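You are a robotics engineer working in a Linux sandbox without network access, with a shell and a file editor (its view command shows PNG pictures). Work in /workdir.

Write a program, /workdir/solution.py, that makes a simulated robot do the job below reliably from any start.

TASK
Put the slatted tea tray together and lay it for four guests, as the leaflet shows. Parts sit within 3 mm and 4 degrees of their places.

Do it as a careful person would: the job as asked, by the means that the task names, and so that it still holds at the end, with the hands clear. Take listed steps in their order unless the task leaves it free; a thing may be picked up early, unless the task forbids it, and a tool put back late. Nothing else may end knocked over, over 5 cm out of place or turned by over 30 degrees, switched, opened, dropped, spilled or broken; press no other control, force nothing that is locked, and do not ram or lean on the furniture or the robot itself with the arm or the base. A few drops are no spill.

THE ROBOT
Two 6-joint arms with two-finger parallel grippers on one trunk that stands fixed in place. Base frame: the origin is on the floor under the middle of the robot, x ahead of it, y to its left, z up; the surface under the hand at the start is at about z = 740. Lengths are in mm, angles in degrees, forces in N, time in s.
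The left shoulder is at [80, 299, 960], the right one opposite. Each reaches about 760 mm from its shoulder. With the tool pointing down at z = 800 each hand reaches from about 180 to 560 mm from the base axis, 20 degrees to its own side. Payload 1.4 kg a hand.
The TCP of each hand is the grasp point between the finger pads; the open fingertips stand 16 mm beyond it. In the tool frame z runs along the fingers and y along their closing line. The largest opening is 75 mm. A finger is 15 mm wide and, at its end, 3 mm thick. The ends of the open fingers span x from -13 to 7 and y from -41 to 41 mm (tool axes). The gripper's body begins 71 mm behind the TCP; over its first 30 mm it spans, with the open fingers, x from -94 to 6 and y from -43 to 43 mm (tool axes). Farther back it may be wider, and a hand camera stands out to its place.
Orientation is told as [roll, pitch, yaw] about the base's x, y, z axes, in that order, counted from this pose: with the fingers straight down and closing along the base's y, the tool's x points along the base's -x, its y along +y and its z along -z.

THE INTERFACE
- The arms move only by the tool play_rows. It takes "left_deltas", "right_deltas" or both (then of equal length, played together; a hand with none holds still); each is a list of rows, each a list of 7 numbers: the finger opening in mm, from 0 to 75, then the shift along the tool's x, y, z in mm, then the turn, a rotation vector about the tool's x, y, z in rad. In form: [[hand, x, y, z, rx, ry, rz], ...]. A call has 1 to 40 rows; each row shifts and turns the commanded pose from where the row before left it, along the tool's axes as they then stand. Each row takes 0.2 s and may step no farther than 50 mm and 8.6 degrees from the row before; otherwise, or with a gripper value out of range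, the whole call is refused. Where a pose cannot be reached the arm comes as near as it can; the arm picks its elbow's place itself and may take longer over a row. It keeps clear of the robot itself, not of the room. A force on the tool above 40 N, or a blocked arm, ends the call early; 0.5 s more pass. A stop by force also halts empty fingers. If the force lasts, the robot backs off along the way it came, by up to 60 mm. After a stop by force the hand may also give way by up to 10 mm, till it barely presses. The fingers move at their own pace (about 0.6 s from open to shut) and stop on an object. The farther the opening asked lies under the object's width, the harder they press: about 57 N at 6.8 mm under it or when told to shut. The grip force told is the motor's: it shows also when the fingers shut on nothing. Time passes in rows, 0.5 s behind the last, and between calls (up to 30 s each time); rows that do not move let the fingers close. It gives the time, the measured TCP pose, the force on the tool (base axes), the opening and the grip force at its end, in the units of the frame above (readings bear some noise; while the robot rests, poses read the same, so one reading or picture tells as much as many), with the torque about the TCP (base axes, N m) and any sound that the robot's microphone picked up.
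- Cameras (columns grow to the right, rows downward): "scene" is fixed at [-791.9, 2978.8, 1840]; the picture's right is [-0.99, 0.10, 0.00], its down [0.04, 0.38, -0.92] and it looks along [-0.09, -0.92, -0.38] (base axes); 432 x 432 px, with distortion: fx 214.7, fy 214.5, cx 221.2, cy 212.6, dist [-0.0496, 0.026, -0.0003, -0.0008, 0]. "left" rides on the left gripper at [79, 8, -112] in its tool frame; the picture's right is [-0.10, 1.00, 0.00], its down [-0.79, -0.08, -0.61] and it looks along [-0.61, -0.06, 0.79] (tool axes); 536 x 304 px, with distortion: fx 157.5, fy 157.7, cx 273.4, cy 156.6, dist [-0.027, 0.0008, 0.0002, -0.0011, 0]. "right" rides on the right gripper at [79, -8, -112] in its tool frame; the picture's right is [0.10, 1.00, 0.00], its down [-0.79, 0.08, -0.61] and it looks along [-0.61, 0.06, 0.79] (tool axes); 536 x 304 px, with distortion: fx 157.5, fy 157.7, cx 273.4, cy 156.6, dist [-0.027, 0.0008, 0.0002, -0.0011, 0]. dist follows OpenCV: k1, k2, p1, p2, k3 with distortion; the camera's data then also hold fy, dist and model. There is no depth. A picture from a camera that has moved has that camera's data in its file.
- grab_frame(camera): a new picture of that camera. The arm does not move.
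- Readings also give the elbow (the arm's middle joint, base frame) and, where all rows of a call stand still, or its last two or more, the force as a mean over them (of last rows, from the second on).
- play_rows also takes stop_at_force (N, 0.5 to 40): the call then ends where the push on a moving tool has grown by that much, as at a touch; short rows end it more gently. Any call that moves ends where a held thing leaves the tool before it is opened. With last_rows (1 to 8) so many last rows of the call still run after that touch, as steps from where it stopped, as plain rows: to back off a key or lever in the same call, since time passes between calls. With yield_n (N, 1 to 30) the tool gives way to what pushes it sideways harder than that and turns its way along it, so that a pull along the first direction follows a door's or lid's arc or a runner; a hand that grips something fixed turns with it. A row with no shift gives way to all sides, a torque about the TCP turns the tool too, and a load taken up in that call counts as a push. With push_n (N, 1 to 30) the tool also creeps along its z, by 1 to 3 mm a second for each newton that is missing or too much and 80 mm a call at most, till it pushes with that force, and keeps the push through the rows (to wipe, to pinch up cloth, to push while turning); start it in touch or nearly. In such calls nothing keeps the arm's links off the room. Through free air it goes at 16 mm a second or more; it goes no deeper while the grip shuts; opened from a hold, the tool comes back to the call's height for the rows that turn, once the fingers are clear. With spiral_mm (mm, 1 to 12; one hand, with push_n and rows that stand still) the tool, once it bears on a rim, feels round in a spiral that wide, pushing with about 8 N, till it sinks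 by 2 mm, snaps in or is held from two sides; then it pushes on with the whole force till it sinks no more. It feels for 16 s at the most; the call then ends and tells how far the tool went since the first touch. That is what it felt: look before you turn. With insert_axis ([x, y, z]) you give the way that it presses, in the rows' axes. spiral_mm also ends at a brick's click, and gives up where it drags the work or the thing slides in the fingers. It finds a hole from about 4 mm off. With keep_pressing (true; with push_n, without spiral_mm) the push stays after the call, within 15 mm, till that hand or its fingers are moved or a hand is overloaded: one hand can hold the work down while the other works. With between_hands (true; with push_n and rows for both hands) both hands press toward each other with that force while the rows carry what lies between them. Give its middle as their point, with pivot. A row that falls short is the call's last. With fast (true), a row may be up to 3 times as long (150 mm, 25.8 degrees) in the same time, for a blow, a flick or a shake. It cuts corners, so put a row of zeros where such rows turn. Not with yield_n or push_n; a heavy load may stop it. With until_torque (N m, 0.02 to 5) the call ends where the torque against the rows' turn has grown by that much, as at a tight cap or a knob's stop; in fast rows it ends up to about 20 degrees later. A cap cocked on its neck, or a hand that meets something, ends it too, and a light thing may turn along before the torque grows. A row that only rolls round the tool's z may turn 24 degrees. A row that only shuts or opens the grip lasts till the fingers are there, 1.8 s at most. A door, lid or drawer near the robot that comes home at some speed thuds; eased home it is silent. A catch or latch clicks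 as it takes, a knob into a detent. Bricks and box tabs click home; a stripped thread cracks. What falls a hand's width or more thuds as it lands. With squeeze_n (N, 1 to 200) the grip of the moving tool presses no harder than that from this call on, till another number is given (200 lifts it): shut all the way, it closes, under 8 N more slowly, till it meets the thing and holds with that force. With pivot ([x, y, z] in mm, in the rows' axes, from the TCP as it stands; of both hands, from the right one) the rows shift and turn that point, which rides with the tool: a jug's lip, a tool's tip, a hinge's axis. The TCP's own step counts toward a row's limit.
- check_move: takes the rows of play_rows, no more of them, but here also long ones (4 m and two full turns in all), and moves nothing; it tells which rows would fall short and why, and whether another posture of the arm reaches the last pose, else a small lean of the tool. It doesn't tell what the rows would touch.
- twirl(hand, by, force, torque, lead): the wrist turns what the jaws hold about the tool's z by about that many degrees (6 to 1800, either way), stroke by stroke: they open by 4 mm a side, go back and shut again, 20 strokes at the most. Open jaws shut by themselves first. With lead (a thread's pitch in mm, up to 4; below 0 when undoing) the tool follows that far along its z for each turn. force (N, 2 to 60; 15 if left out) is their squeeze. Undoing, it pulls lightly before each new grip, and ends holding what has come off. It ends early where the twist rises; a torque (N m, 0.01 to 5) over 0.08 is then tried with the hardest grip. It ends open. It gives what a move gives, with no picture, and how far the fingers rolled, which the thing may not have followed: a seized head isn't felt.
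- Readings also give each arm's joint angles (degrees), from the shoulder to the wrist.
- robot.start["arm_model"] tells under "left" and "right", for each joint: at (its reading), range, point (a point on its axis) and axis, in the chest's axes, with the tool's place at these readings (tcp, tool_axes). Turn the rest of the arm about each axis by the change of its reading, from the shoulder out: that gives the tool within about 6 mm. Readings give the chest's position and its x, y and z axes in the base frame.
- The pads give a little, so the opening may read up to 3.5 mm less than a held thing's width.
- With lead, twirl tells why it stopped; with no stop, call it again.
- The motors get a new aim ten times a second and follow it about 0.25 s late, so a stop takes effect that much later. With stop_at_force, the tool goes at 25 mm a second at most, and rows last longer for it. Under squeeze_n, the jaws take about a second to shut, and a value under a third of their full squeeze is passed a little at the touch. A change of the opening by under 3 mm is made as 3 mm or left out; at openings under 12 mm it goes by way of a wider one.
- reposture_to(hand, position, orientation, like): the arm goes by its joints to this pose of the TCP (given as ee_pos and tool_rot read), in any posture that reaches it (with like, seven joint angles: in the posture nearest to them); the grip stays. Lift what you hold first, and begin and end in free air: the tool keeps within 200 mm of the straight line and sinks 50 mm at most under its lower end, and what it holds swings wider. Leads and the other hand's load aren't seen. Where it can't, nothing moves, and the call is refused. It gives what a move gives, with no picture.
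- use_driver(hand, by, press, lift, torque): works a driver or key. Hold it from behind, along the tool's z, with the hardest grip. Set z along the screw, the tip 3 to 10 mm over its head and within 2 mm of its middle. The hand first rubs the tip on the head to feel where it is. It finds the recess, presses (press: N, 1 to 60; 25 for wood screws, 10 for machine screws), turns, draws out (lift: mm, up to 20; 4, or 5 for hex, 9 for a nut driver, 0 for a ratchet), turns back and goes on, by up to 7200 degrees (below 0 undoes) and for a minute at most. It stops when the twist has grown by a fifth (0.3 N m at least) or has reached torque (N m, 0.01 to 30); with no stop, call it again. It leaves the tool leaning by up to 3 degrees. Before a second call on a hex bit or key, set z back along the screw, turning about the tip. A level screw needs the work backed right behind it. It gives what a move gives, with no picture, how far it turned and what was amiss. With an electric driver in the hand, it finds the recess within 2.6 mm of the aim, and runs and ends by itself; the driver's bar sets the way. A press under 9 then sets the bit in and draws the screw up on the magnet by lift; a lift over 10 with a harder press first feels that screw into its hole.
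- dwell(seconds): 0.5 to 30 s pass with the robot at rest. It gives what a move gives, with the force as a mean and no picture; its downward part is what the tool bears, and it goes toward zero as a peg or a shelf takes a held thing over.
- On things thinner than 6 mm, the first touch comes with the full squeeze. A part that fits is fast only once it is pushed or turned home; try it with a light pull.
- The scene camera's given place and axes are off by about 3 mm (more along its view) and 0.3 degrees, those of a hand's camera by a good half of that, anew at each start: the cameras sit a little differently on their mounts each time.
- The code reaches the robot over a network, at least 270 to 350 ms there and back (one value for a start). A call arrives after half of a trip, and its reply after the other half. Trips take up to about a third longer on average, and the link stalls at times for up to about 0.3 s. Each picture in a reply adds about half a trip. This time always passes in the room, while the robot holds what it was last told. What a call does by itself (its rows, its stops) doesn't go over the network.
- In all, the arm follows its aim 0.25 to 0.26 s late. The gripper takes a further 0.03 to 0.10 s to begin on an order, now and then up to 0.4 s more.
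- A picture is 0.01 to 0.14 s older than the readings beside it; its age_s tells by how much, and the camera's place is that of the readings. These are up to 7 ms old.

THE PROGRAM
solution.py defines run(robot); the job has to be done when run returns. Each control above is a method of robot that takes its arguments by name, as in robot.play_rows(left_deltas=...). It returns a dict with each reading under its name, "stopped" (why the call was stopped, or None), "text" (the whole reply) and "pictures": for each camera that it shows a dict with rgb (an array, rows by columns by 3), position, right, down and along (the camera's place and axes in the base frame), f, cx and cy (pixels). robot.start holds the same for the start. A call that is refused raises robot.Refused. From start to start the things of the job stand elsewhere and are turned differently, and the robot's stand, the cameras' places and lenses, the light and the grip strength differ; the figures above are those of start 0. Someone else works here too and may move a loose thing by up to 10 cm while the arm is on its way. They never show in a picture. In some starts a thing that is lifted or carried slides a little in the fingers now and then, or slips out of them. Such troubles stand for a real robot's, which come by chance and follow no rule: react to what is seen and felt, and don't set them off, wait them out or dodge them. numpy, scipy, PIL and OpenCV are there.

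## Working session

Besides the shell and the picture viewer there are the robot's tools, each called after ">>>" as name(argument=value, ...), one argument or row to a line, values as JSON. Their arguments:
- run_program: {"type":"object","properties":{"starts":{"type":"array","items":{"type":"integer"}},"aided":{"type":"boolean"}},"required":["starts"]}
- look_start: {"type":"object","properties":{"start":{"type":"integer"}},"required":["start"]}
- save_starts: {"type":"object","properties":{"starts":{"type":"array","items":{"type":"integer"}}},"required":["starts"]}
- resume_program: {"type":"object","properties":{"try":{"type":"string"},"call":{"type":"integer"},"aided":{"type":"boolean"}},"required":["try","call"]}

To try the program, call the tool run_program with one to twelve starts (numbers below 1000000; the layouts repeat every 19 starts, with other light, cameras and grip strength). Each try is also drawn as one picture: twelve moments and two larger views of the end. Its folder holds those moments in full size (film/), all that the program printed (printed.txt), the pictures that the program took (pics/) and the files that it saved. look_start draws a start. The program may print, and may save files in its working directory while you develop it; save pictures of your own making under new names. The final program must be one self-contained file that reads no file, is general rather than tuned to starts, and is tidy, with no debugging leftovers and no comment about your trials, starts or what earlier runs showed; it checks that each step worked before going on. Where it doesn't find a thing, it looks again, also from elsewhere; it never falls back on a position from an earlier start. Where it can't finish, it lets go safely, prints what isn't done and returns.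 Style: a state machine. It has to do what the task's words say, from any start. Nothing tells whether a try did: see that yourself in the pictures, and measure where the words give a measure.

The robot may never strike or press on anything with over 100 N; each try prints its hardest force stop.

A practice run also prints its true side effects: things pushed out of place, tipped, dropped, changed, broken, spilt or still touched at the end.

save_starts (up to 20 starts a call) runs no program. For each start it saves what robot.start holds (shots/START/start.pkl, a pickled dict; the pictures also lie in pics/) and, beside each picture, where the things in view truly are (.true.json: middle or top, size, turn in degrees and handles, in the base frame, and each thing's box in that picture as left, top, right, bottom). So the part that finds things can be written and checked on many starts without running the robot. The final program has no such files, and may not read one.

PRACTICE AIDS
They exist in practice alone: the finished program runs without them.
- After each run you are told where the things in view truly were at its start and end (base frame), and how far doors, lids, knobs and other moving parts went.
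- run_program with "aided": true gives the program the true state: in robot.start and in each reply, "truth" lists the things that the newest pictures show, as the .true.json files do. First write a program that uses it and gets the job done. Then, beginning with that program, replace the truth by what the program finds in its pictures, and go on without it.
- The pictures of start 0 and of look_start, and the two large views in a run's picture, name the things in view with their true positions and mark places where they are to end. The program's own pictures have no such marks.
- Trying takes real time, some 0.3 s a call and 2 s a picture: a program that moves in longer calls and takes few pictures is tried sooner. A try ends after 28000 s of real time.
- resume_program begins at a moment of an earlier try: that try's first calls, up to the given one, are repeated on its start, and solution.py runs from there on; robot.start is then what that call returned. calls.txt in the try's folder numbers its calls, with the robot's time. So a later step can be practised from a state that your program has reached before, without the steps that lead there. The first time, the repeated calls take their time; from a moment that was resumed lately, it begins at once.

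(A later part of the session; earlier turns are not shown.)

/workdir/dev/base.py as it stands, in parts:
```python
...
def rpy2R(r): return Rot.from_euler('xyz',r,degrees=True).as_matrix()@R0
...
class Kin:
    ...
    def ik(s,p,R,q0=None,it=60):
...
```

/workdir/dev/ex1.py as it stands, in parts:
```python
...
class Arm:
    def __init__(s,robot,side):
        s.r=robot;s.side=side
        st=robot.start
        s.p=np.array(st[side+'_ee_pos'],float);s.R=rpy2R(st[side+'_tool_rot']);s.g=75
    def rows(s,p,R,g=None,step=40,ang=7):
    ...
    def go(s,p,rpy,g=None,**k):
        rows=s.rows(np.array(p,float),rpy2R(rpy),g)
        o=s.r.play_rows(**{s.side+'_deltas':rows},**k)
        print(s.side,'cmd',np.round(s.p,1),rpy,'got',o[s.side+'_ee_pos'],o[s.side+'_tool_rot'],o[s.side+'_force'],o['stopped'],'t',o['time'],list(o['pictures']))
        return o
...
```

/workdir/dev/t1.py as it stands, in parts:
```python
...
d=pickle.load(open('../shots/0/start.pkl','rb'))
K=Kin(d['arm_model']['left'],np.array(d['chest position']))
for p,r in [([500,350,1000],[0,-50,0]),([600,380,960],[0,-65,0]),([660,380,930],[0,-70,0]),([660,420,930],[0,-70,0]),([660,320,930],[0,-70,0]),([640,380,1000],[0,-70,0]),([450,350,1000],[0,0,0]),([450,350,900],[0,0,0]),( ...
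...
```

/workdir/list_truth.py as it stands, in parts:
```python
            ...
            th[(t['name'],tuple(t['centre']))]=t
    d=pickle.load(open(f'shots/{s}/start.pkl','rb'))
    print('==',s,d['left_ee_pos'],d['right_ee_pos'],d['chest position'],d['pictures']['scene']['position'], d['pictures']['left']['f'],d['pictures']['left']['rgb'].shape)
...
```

View /workdir/v/a.png

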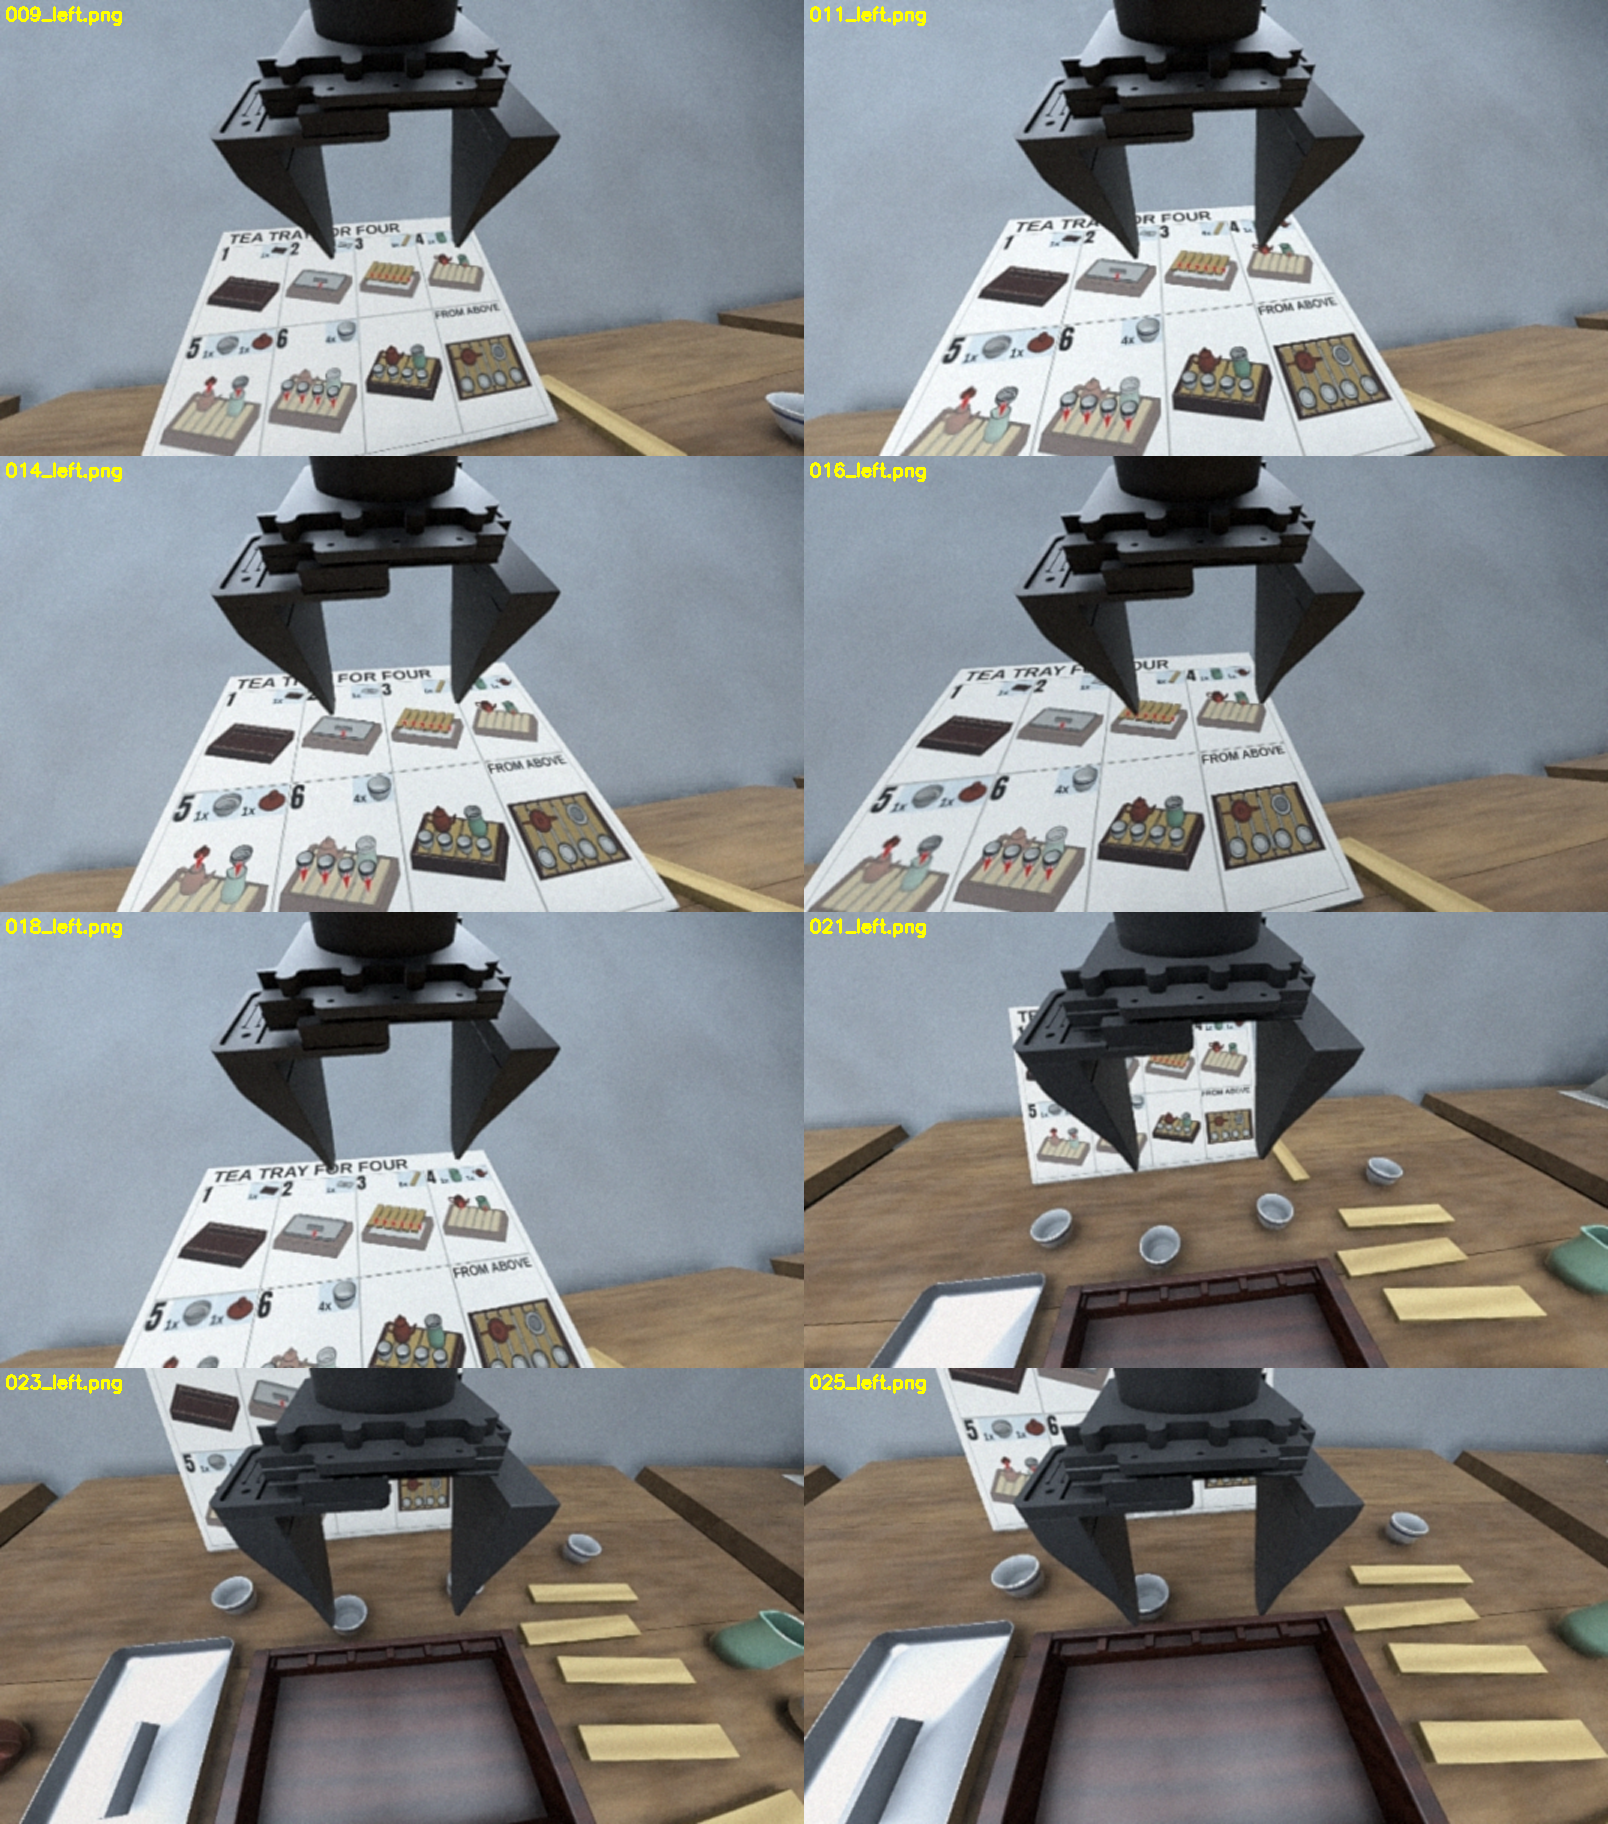

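View /workdir/runs/003_start0/film.png

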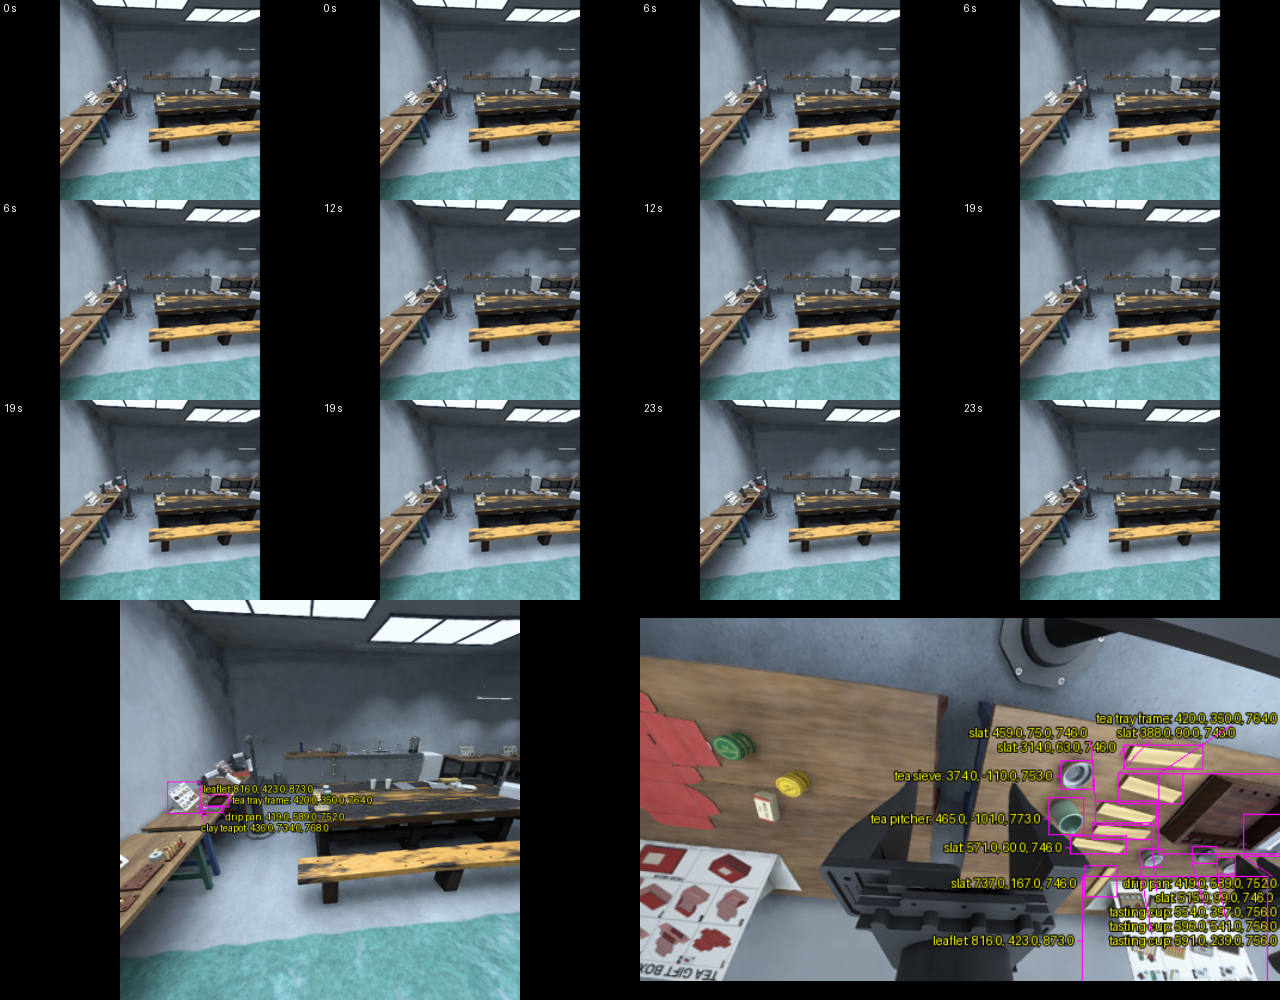

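```bash
cd /workdir; python3 - <<'E'
import pickle,cv2,numpy as np
ims=[]
for s in range(4,19):
    d=pickle.load(open(f'shots/{s}/start.pkl','rb'))['pictures']
    for c in ['left','right']:
        r=np.ascontiguousarray(d[c]['rgb'][::-1,::-1,::-1]); cv2.putText(r,f'{s}{c[0]}',(5,20),0,0.7,(0,255,255),2); ims.append(r)
ims+= [ims[0]*0]*2
cv2.imwrite('v/a.png',np.vstack([np.hstack(ims[i:i+4]) for i in range(0,16,4)]))
cv2.imwrite('v/b.png',np.vstack([np.hstack(ims[i:i+4]) for i in range(16,32,4)]))
for s in range(19):
    d=pickle.load(open(f'shots/{s}/start.pkl','rb'))
    for c in ['left','right']:
        p=d['pictures'][c]
        import sys; sys.path.insert(0,'dev'); from base import *
        R=rpy2R(d[c+'_tool_rot'])
        print(s,c,p['f'],p['fy'],p['cx'],p['cy'],p['dist'][:2],(R.T@(p['position']-d[c+'_ee_pos'])).round(1),(R.T@p['along']).round(3),(R.T@p['right']).round(3),p['rgb'].mean((0,1)).round())
E
```

```text
0 left 157.5 157.7 273.4 156.6 [-0.027   0.0008] [  79.4    7.  -112.1] [-0.609 -0.059  0.791] [-0.097  0.995 -0.   ] [120. 118. 116.]
0 right 157.5 157.7 273.4 156.6 [-0.027   0.0008] [  78.9   -8.  -111.5] [-0.609  0.061  0.791] [ 0.098  0.995 -0.001] [110. 106. 105.]
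1 left 157.5 157.7 273.4 156.6 [-0.027   0.0008] [  78.3    8.7 -111.9] [-0.61  -0.059  0.791] [-0.096  0.995  0.   ] [ 98. 100.  98.]
1 right 157.5 157.7 273.4 156.6 [-0.027   0.0008] [  78.9   -7.5 -110.9] [-0.608  0.06   0.791] [0.098 0.995 0.   ] [33. 31. 29.]
2 left 157.5 157.7 273.4 156.6 [-0.027   0.0008] [  78.8    8.8 -112.1] [-0.609 -0.058  0.791] [-0.096  0.995 -0.001] [122. 126. 125.]
2 right 157.5 157.7 273.4 156.6 [-0.027   0.0008] [  79.    -7.5 -111. ] [-0.608  0.061  0.791] [ 0.098  0.995 -0.001] [124. 121. 114.]
3 left 157.5 157.7 273.4 156.6 [-0.027   0.0008] [  79.4    6.9 -112.2] [-0.609 -0.061  0.791] [-0.099  0.995  0.001] [127. 140. 140.]
3 right 157.5 157.7 273.4 156.6 [-0.027   0.0008] [  79.    -8.2 -110.9] [-0.609  0.058  0.791] [0.096 0.995 0.001] [134. 134. 128.]
4 left 157.5 157.7 273.4 156.6 [-0.027   0.0008] [  80.5    8.  -112.1] [-0.608 -0.059  0.791] [-0.097  0.995 -0.   ] [119. 113. 107.]
4 right 157.5 157.7 273.4 156.6 [-0.027   0.0008] [  78.7   -8.  -110.9] [-0.608  0.061  0.791] [ 0.099  0.995 -0.   ] [109. 106. 102.]
5 left 157.5 157.7 273.4 156.6 [-0.027   0.0008] [  79.5    8.8 -112.1] [-0.61  -0.058  0.791] [-0.096  0.995 -0.001] [116. 108. 101.]
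5 right 157.5 157.7 273.4 156.6 [-0.027   0.0008] [  79.3   -7.8 -110.9] [-0.61   0.061  0.79 ] [ 0.098  0.995 -0.001] [135. 123. 114.]
6 left 157.5 157.7 273.4 156.6 [-0.027   0.0008] [  77.6    8.3 -112.1] [-0.609 -0.06   0.791] [-0.097  0.995  0.002] [112. 109. 103.]
6 right 157.5 157.7 273.4 156.6 [-0.027   0.0008] [  79.    -7.2 -110.7] [-0.609  0.058  0.791] [0.097 0.995 0.002] [100.  93.  87.]
7 left 157.5 157.7 273.4 156.6 [-0.027   0.0008] [  79.     6.6 -112.2] [-0.61 -0.06  0.79] [-0.097  0.995  0.   ] [125. 133. 132.]
7 right 157.5 157.7 273.4 156.6 [-0.027   0.0008] [  78.7   -8.  -111.3] [-0.61  0.06  0.79] [ 0.097  0.995 -0.   ] [133. 137. 136.]
8 left 157.5 157.7 273.4 156.6 [-0.027   0.0008] [  80.9    7.5 -111.3] [-0.61  -0.061  0.79 ] [-0.099  0.995  0.001] [116. 115. 113.]
8 right 157.5 157.7 273.4 156.6 [-0.027   0.0008] [  78.7   -8.1 -111.2] [-0.609  0.059  0.791] [0.097 0.995 0.001] [118. 115. 110.]
9 left 157.5 157.7 273.4 156.6 [-0.027   0.0008] [  79.8    7.8 -112. ] [-0.609 -0.059  0.791] [-0.098  0.995 -0.001] [100. 107. 110.]
9 right 157.5 157.7 273.4 156.6 [-0.027   0.0008] [  78.9   -7.8 -111.5] [-0.609  0.06   0.791] [ 0.096  0.995 -0.002] [121. 118. 117.]
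10 left 157.5 157.7 273.4 156.6 [-0.027   0.0008] [  77.9    7.2 -112.1] [-0.611 -0.06   0.79 ] [-0.099  0.995 -0.001] [103. 105. 103.]
10 right 157.5 157.7 273.4 156.6 [-0.027   0.0008] [  78.7   -7.7 -110.8] [-0.61  0.06  0.79] [ 0.097  0.995 -0.001] [93. 87. 81.]
11 left 157.5 157.7 273.4 156.6 [-0.027   0.0008] [  79.5    7.9 -112.2] [-0.609 -0.06   0.791] [-0.097  0.995 -0.   ] [118. 113. 108.]
11 right 157.5 157.7 273.4 156.6 [-0.027   0.0008] [  79.    -8.  -111.2] [-0.61   0.061  0.79 ] [ 0.098  0.995 -0.001] [102. 111. 117.]
12 left 157.5 157.7 273.4 156.6 [-0.027   0.0008] [  79.2    8.7 -112.2] [-0.608 -0.06   0.792] [-0.098  0.995  0.   ] [114. 108. 103.]
12 right 157.5 157.7 273.4 156.6 [-0.027   0.0008] [  79.2   -7.7 -110.9] [-0.608  0.06   0.792] [ 0.097  0.995 -0.002] [103.  92.  82.]
13 left 157.5 157.7 273.4 156.6 [-0.027   0.0008] [  79.9    8.2 -112.2] [-0.608 -0.059  0.792] [-0.096  0.995 -0.   ] [126. 122. 117.]
13 right 157.5 157.7 273.4 156.6 [-0.027   0.0008] [  79.2   -8.2 -110.9] [-0.608  0.061  0.792] [ 0.099  0.995 -0.   ] [132. 120. 109.]
14 left 157.5 157.7 273.4 156.6 [-0.027   0.0008] [  78.5    7.1 -112.3] [-0.609 -0.061  0.791] [-0.099  0.995  0.   ] [113. 105.  97.]
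14 right 157.5 157.7 273.4 156.6 [-0.027   0.0008] [  78.3   -7.8 -111.1] [-0.61   0.059  0.79 ] [ 0.096  0.995 -0.   ] [121. 111. 102.]
15 left 157.5 157.7 273.4 156.6 [-0.027   0.0008] [  77.9    6.7 -112. ] [-0.61  -0.061  0.79 ] [-0.098  0.995  0.001] [120. 124. 123.]
15 right 157.5 157.7 273.4 156.6 [-0.027   0.0008] [  78.5   -7.4 -110.7] [-0.609  0.059  0.791] [0.097 0.995 0.001] [130. 119. 110.]
16 left 157.5 157.7 273.4 156.6 [-0.027   0.0008] [  79.     8.7 -112.1] [-0.608 -0.059  0.792] [-0.097  0.995 -0.001] [87. 91. 92.]
16 right 157.5 157.7 273.4 156.6 [-0.027   0.0008] [  79.1   -7.8 -111.1] [-0.608  0.06   0.791] [0.098 0.995 0.   ] [93. 91. 85.]
17 left 157.5 157.7 273.4 156.6 [-0.027   0.0008] [  79.5    8.5 -112.3] [-0.61  -0.059  0.79 ] [-0.098  0.995 -0.001] [103. 106. 107.]
17 right 157.5 157.7 273.4 156.6 [-0.027   0.0008] [  79.2   -7.8 -111.1] [-0.61   0.059  0.791] [0.098 0.995 0.001] [127. 119. 113.]
18 left 157.5 157.7 273.4 156.6 [-0.027   0.0008] [  78.2    8.2 -112.2] [-0.61 -0.06  0.79] [-0.098  0.995  0.   ] [103. 106. 108.]
18 right 157.5 157.7 273.4 156.6 [-0.027   0.0008] [  78.7   -7.5 -111.4] [-0.61  0.06  0.79] [ 0.098  0.995 -0.   ] [104. 107. 112.]
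```

View /workdir/v/a.png

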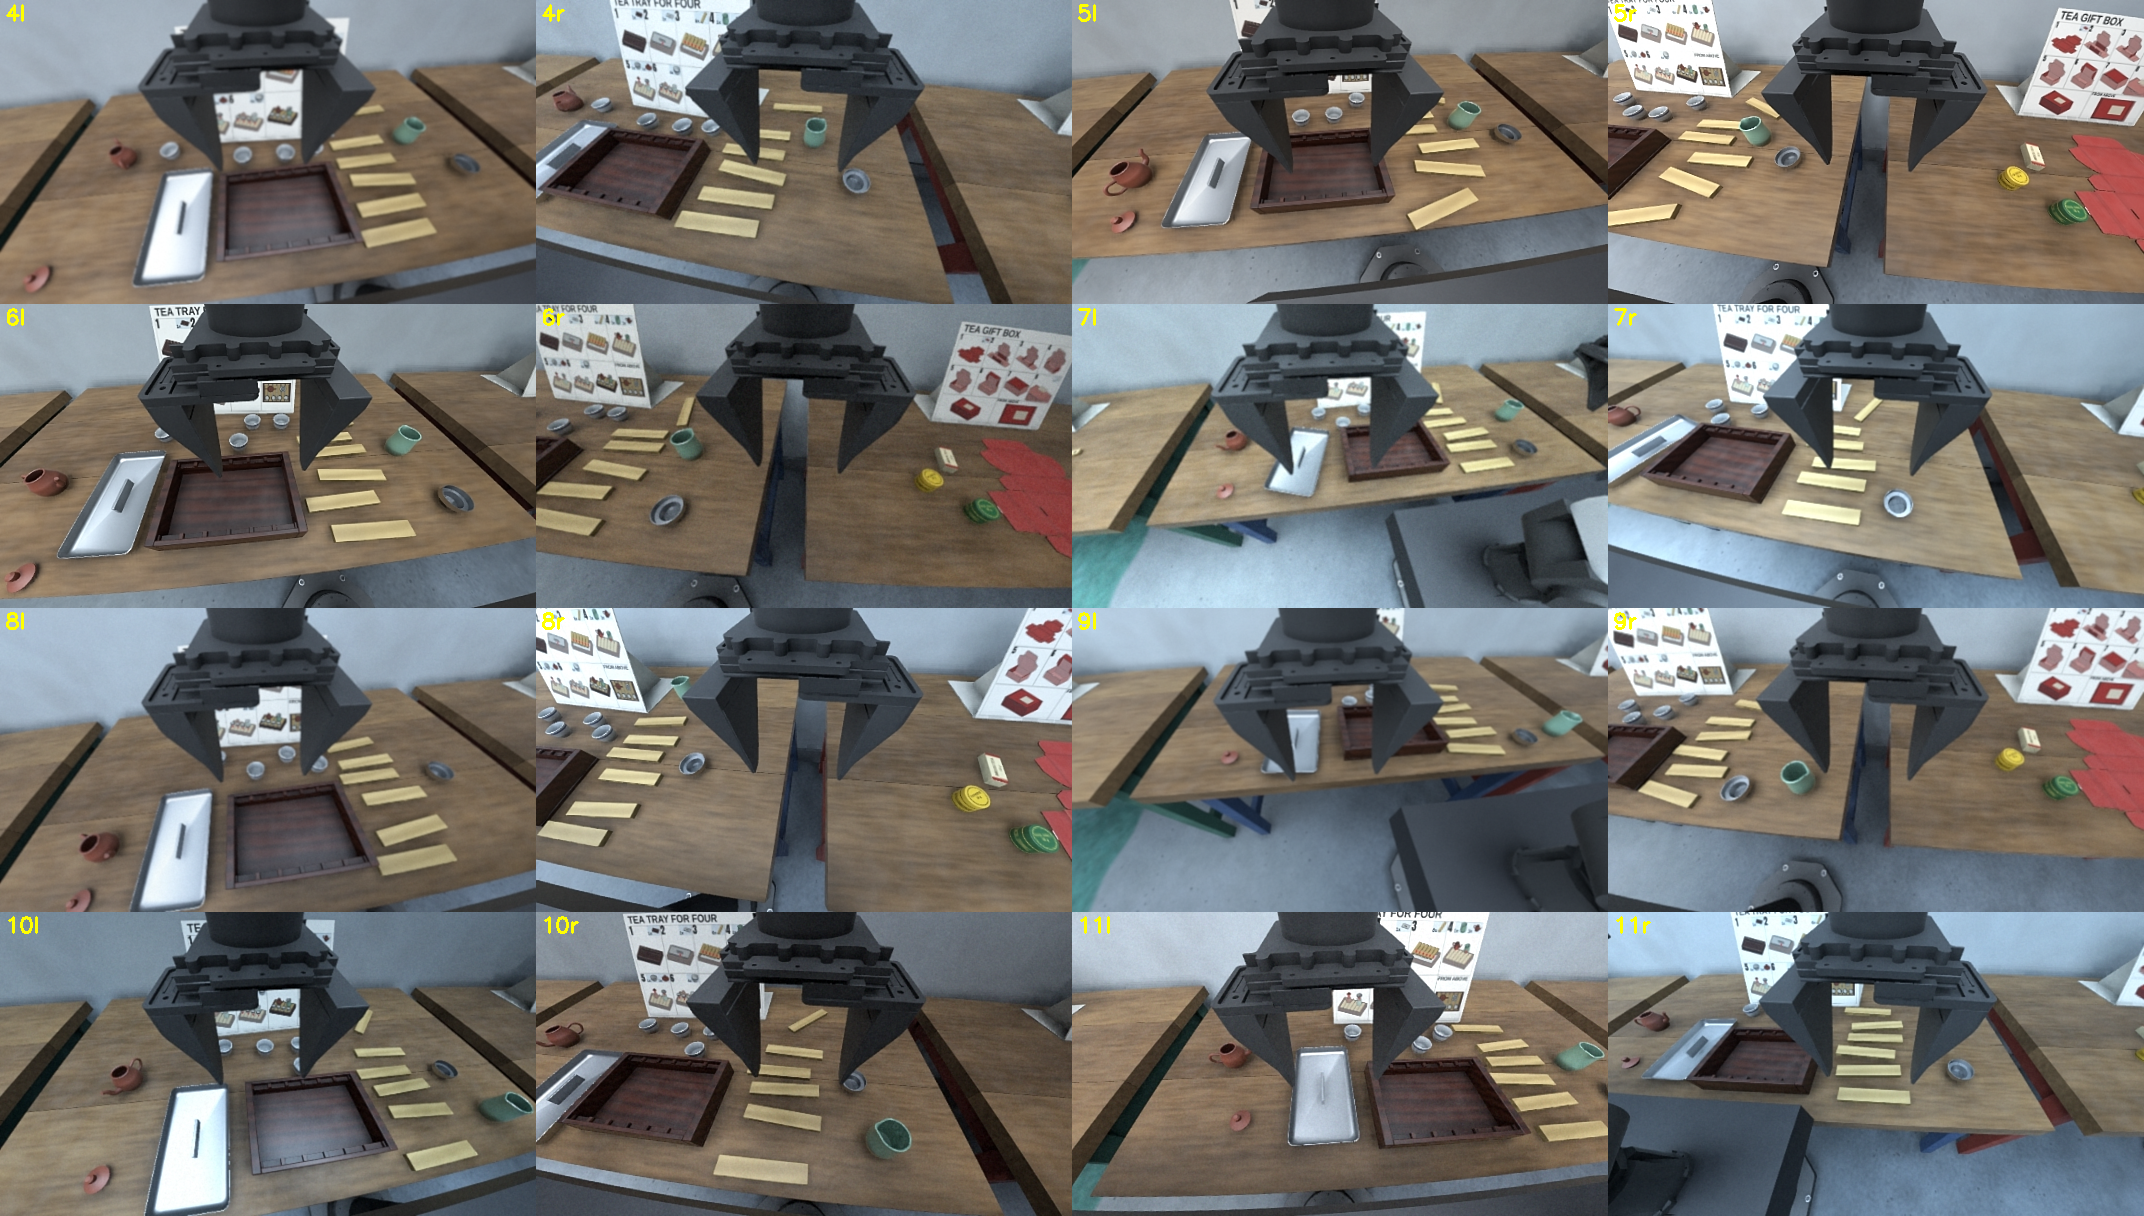

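View /workdir/v/b.png

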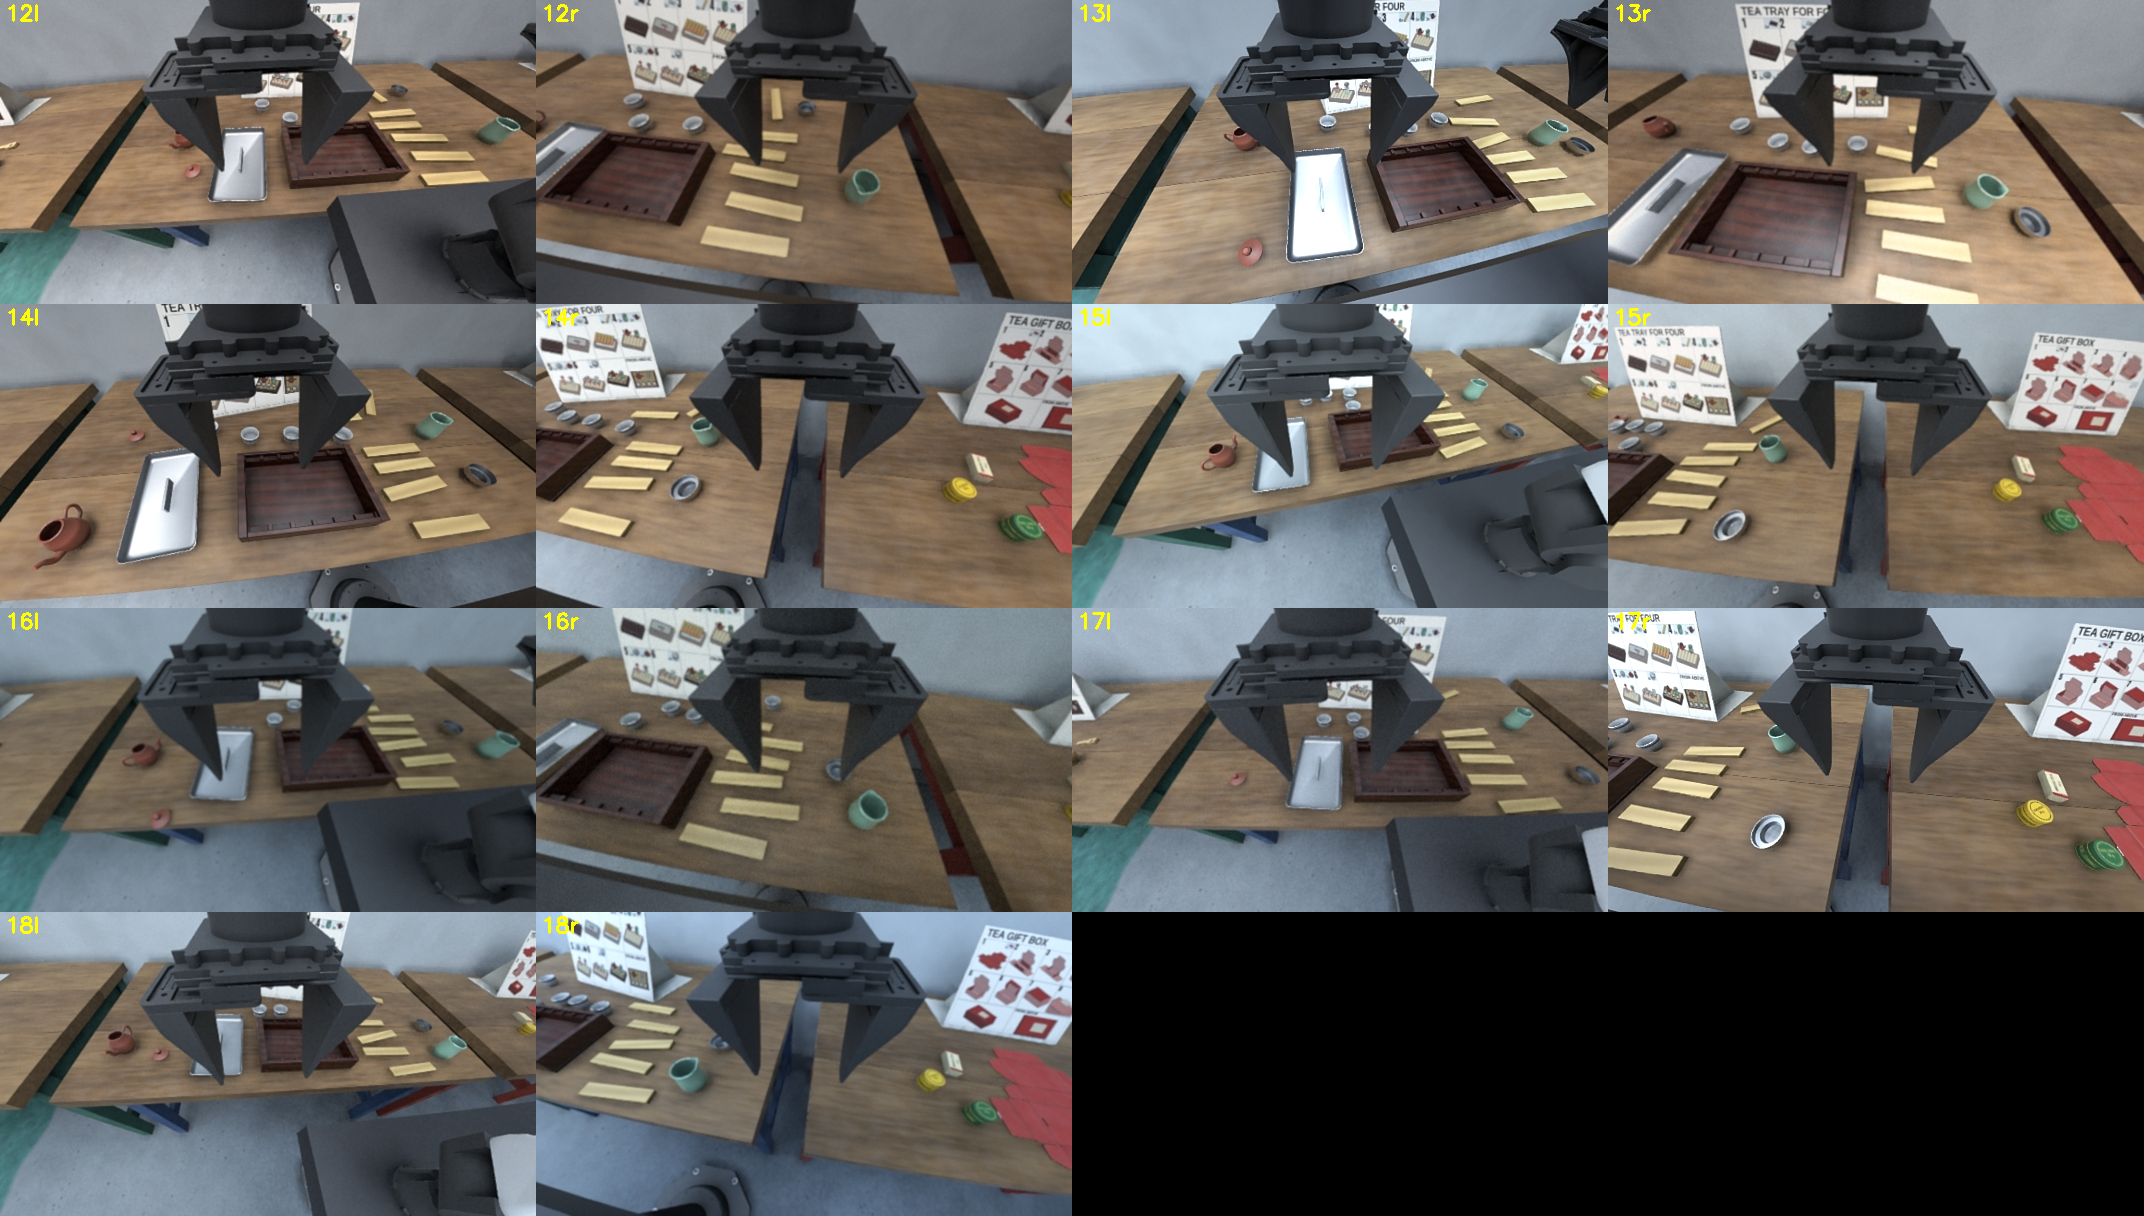

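```bash
cd /workdir; python3 - <<'E'
import pickle
L=pickle.load(open('runs/003_start0/log.pkl','rb'))
for t in L[3]['truth']: print(t)
E
head -c 1500 runs/003_start0/printed.txt | cut -c1-600
cat > dev/ex2.py <<'E'
LOG=[]
class Arm:
    def __init__(s,robot,side):
        s.r=robot;s.side=side
        st=robot.start
        s.p=np.array(st[side+'_ee_pos'],float);s.R=rpy2R(st[side+'_tool_rot']);s.g=75
        s.K=Kin(st['arm_model'][side],np.array(st['chest position']));s.q=s.K.at
    def rows(s,p,R,g=None,step=40,ang=7):
        g=s.g if g is None else g
        rv=Rot.from_matrix(s.R.T@R).as_rotvec()
        n=int(max(1,np.ceil(np.linalg.norm(p-s.p)/step),np.ceil(np.degrees(np.linalg.norm(rv))/ang)))
        d=(p-s.p)/n;rows=[];Rc=s.R
        for i in range(n):
            rows.append([float(g)]+(Rc.T@d).tolist()+(rv/n).tolist());Rc=Rc@Rot.from_rotvec(rv/n).as_matrix()
        s.p=np.array(p,float);s.R=R;s.g=g
        return rows
    def go(s,p,rpy,g=None,**k):
        q,e=s.K.ik(np.array(p,float),rpy2R(rpy),s.q)
        if e>1: print('skip',p,rpy); return None
        s.q=q
        rows=s.rows(np.array(p,float),rpy2R(rpy),g)
        rows+=[[s.g,0,0,0,0,0,0]]
        o=s.r.play_rows(**{s.side+'_deltas':rows},**k)
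        s.o=o
        print(s.side,'cmd',np.round(s.p,1),np.round(rpy),'got',o[s.side+'_ee_pos'],o[s.side+'_tool_rot'],o['stopped'])
        return o
    def pic(s,tag=''):
        o=s.r.grab_frame(camera=s.side)
        LOG.append(dict(side=s.side,tag=tag,pic=o['pictures'][s.side],truth=o.get('truth'),read={k:v for k,v in s.o.items() if k.startswith(s.side+'_')},cmd=(s.p,s.R),q=s.q))
        return o
    def shot(s,p,rpy,tag='',g=None):
        if s.go(p,rpy,g): return s.pic(tag)
def find(truth,name): return [t for t in truth if t['name']==name]
def run(robot):
    T=robot.start['truth']
    L=Arm(robot,'left');Rr=Arm(robot,'right')
    Rr.go([300,-300,1000],[0,0,0])
    L.shot([300,400,980],[0,0,0],'a')
    o=L.shot([480,380,1000],[0,-50,0],'a')
    lf=find(o['truth'],'leaflet')[0];print(lf)
    c=np.array(lf['centre']);ya=lf['yaw']+90
    Z=Rot.from_euler('z',ya,degrees=True).as_matrix()
    for d,pit,yw in [([-160,0,40],-65,0),([-130,-120,10],-65,0),([-110,-130,-10],-62,0),([-95,-130,-15],-60,0),([-85,-125,-10],-60,0),([-85,-135,-20],-60,0),([-85,-115,-15],-60,0),([-85,-145,-5],-60,0),([-85,-130,-30],-55,0),([-80,-130,0],-65,0),([-80,-40,0],-65,0),([-80,40,0],-65,0),([-80,120,0],-65,0),([-50,120,100],-65,0),([-50,40,100],-65,0),([-50,-40,100],-65,0),([-50,-120,100],-65,0),([-200,0,120],-50,0)]:
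        L.shot(c+Z@np.array(d),[0,pit,ya+yw],'leaf')
    f=np.array(find(T,'tea tray frame')[0]['centre'])
    for d,r in [([120,0,190],[0,0,0]),([60,0,150],[0,0,0]),([60,0,90],[0,0,0]),([60,80,70],[0,0,0]),([60,-80,70],[0,0,0]),([0,60,70],[0,0,0]),([0,-60,70],[0,0,0]),([-20,0,70],[0,0,0]),([0,0,130],[0,0,60]),([0,70,70],[0,0,90]),([0,0,130],[0,0,0]),([0,-70,70],[0,0,-90]),([0,0,140],[0,0,-90]),([80,0,190],[0,0,0])]:
        L.shot(f+d,r,'frame')
    f=np.array(find(T,'drip pan')[0]['centre'])
    for d,r in [([60,0,150],[0,0,0]),([60,0,70],[0,0,0]),([0,60,70],[0,0,90]),([0,0,140],[0,0,90]),([0,0,160],[0,0,45])]:
        L.shot(f+d,r,'pan')
    f=np.array(find(T,'clay teapot')[0]['centre'])
    for d,r in [([0,0,130],[0,0,55]),([0,0,60],[0,0,55]),([-20,-40,55],[0,-30,55]),([0,0,60],[0,0,20]),([0,0,60],[0,0,100]),([0,0,60],[0,0,140]),([0,0,60],[0,0,60]),([10,20,60],[0,10,60])]:
        L.shot(f+d,r,'pot')
    f=np.array(find(T,'clay teapot lid')[0]['centre'])
    for d,r in [([0,0,90],[0,0,55]),([10,20,45],[0,0,55]),([0,0,45],[0,0,90]),([0,0,45],[0,-30,90]),([0,0,150],[0,0,55])]:
        L.shot(f+d,r,'lid')
    L.go([350,450,950],[0,0,0])
    f=np.array(find(T,'tasting cup')[0]['centre'])
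    for d,r in [([0,0,120],[0,0,0]),([30,0,60],[0,0,0]),([0,0,50],[0,0,0]),([0,0,60],[0,-30,0]),([0,0,150],[0,0,0])]:
        L.shot(f+d,r,'cup')
    L.go([350,100,950],[0,0,-30])
    f=np.array(find(T,'tea pitcher')[0]['centre'])
    for d,r in [([0,0,130],[0,0,-55]),([0,0,65],[0,0,-55]),([-20,40,65],[0,-30,-55]),([0,0,65],[0,0,-10]),([0,0,65],[0,0,-100]),([0,0,65],[0,0,-140]),([10,-20,65],[0,0,-60]),([0,0,150],[0,0,-55])]:
        L.shot(f+d,r,'pitcher')
    f=np.array(find(T,'tea sieve')[0]['centre'])
    for d,r in [([0,0,150],[0,-40,-30]),([0,0,60],[0,-30,-30]),([0,0,45],[0,-30,-30]),([-30,20,45],[0,-45,-30]),([0,0,60],[0,-20,-30]),([0,0,150],[0,-40,-30])]:
        L.shot(f+d,r,'sieve')
    pickle.dump(LOG,open('log.pkl','wb'))
E
cat dev/base.py dev/ex2.py > solution.py
```

```text
{'name': 'drip pan', 'centre': [419.0, 589.0, 752.0], 'size': [234.0, 134.0, 25.0], 'yaw': 2.0, 'tilt': 0, 'foot_top_z': [740.0, 765.0]}
{'name': 'slat', 'centre': [314.0, 63.0, 746.0], 'size': [30.0, 158.0, 12.0], 'yaw': 3.0, 'tilt': 0, 'foot_top_z': [740.0, 752.0]}
{'name': 'slat', 'centre': [388.0, 90.0, 746.0], 'size': [30.0, 158.0, 12.0], 'yaw': -7.0, 'tilt': 0, 'foot_top_z': [740.0, 752.0]}
{'name': 'slat', 'centre': [459.0, 75.0, 746.0], 'size': [30.0, 158.0, 12.0], 'yaw': -7.0, 'tilt': 0, 'foot_top_z': [740.0, 752.0]}
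{'name': 'slat', 'centre': [515.0, 99.0, 746.0], 'size': [30.0, 158.0, 12.0], 'yaw': 0.0, 'tilt': 0, 'foot_top_z': [740.0, 752.0]}
{'name': 'slat', 'centre': [571.0, 60.0, 746.0], 'size': [30.0, 158.0, 12.0], 'yaw': -4.0, 'tilt': 0, 'foot_top_z': [740.0, 752.0]}
{'name': 'slat', 'centre': [737.0, 167.0, 746.0], 'size': [30.0, 158.0, 12.0], 'yaw': 94.0, 'tilt': 0, 'foot_top_z': [740.0, 752.0]}
{'name': 'clay teapot', 'centre': [436.0, 734.0, 768.0], 'size': [113.0, 57.0, 57.0], 'yaw': -87.0, 'tilt': 0, 'foot_top_z': [740.0, 797.0]}
{'name': 'tea pitcher', 'centre': [465.0, -101.0, 773.0], 'size': [57.0, 56.0, 66.0], 'yaw': 40.0, 'tilt': 0, 'foot_top_z': [740.0, 806.0]}
{'name': 'tea sieve', 'centre': [374.0, -110.0, 753.0], 'size': [58.0, 58.0, 26.0], 'yaw': -77.0, 'tilt': 0, 'foot_top_z': [740.0, 766.0]}
{'name': 'tasting cup', 'centre': [554.0, 397.0, 756.0], 'size': [48.0, 47.0, 32.0], 'yaw': 27.0, 'tilt': 0, 'foot_top_z': [740.0, 772.0]}
{'name': 'tasting cup', 'centre': [596.0, 541.0, 756.0], 'size': [48.0, 47.0, 32.0], 'yaw': -177.0, 'tilt': 0, 'foot_top_z': [740.0, 772.0]}
{'name': 'tasting cup', 'centre': [591.0, 239.0, 756.0], 'size': [48.0, 47.0, 32.0], 'yaw': 106.0, 'tilt': 0, 'foot_top_z': [740.0, 772.0]}
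{'name': 'leaflet', 'centre': [816.0, 423.0, 873.0], 'size': [420.0, 193.0, 265.0], 'yaw': -86.0, 'tilt': 0, 'foot_top_z': [740.0, 1005.0]}
{'name': 'tea tray frame', 'centre': [420.0, 350.0, 764.0], 'size': [272.0, 176.0, 48.0], 'yaw': -90.0, 'tilt': 0, 'foot_top_z': [740.0, 788.0]}
{'name': 'jasmine', 'centre': [475.0, -690.0, 758.0], 'size': [46.0, 46.0, 36.0], 'yaw': -65.0, 'tilt': 0, 'foot_top_z': [740.0, 776.0]}
{'stopped': None, 'time': 0.0, 'left_ee_pos': [274.5, 284.7, 966.2], 'left_tool_rot': [0.4, -0.2, 0.0], 'left_force': [-0.2, 0.8, -0.9], 'left_torque': [0.0, -0.03, 0.0], 'left_grip_width': 74.9, 'left_grasp_force': 0.1, 'left_joint angles': [3.6, -3.0, 0.0, 110.6, 72.1, 90.4, 3.6], 'left_elbow': [66.0, 299.9, 1224.1], 'right_ee_pos': [315.3, -351.5, 988.1], 'right_tool_rot': [-0.5, 0.7, 0.0], 'right_force': [-0.1, -0.1, 1.0], 'right_torque': [-0.01, -0.01, 0.02], 'right_grip_width': 74.9, 'right_grasp_force': 0.1, 'right_joint angles': [-9.4, 7.4, 0.0, 94.9, 78.3, 90.6, -9.4], 'right_elbow': 
```

```bash
cd /workdir; python3 - <<'E'
s=open('dev/ex2.py').read()
import re
a=s.index("for d,pit,yw in [");b=s.index("]:\n        L.shot(c+Z")
s=s[:a]+"for d,pit,yw in [([-160,0,40],-65,0),([-130,-120,10],-65,0),([-100,-130,-10],-62,0),([-80,-140,-10],-60,0),([-70,-140,-10],-60,0),([-74,-150,-20],-60,0),([-70,-130,-15],-60,0),([-65,-155,-5],-60,0),([-78,-145,-30],-55,0),([-62,-145,0],-65,0),([-65,-145,0],-55,0),([-68,-50,0],-65,0),([-68,50,0],-65,0),([-68,150,0],-65,0),([-80,150,100],-65,0),([-20,150,110],-65,0),([-20,50,110],-65,0),([-20,-50,110],-65,0),([-20,-150,110],-65,0),([-200,0,120],-50,0)"+s[b:]
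open('dev/ex2.py','w').write(s)
E
cat dev/base.py dev/ex2.py > solution.py
```

```text
(no output)
```

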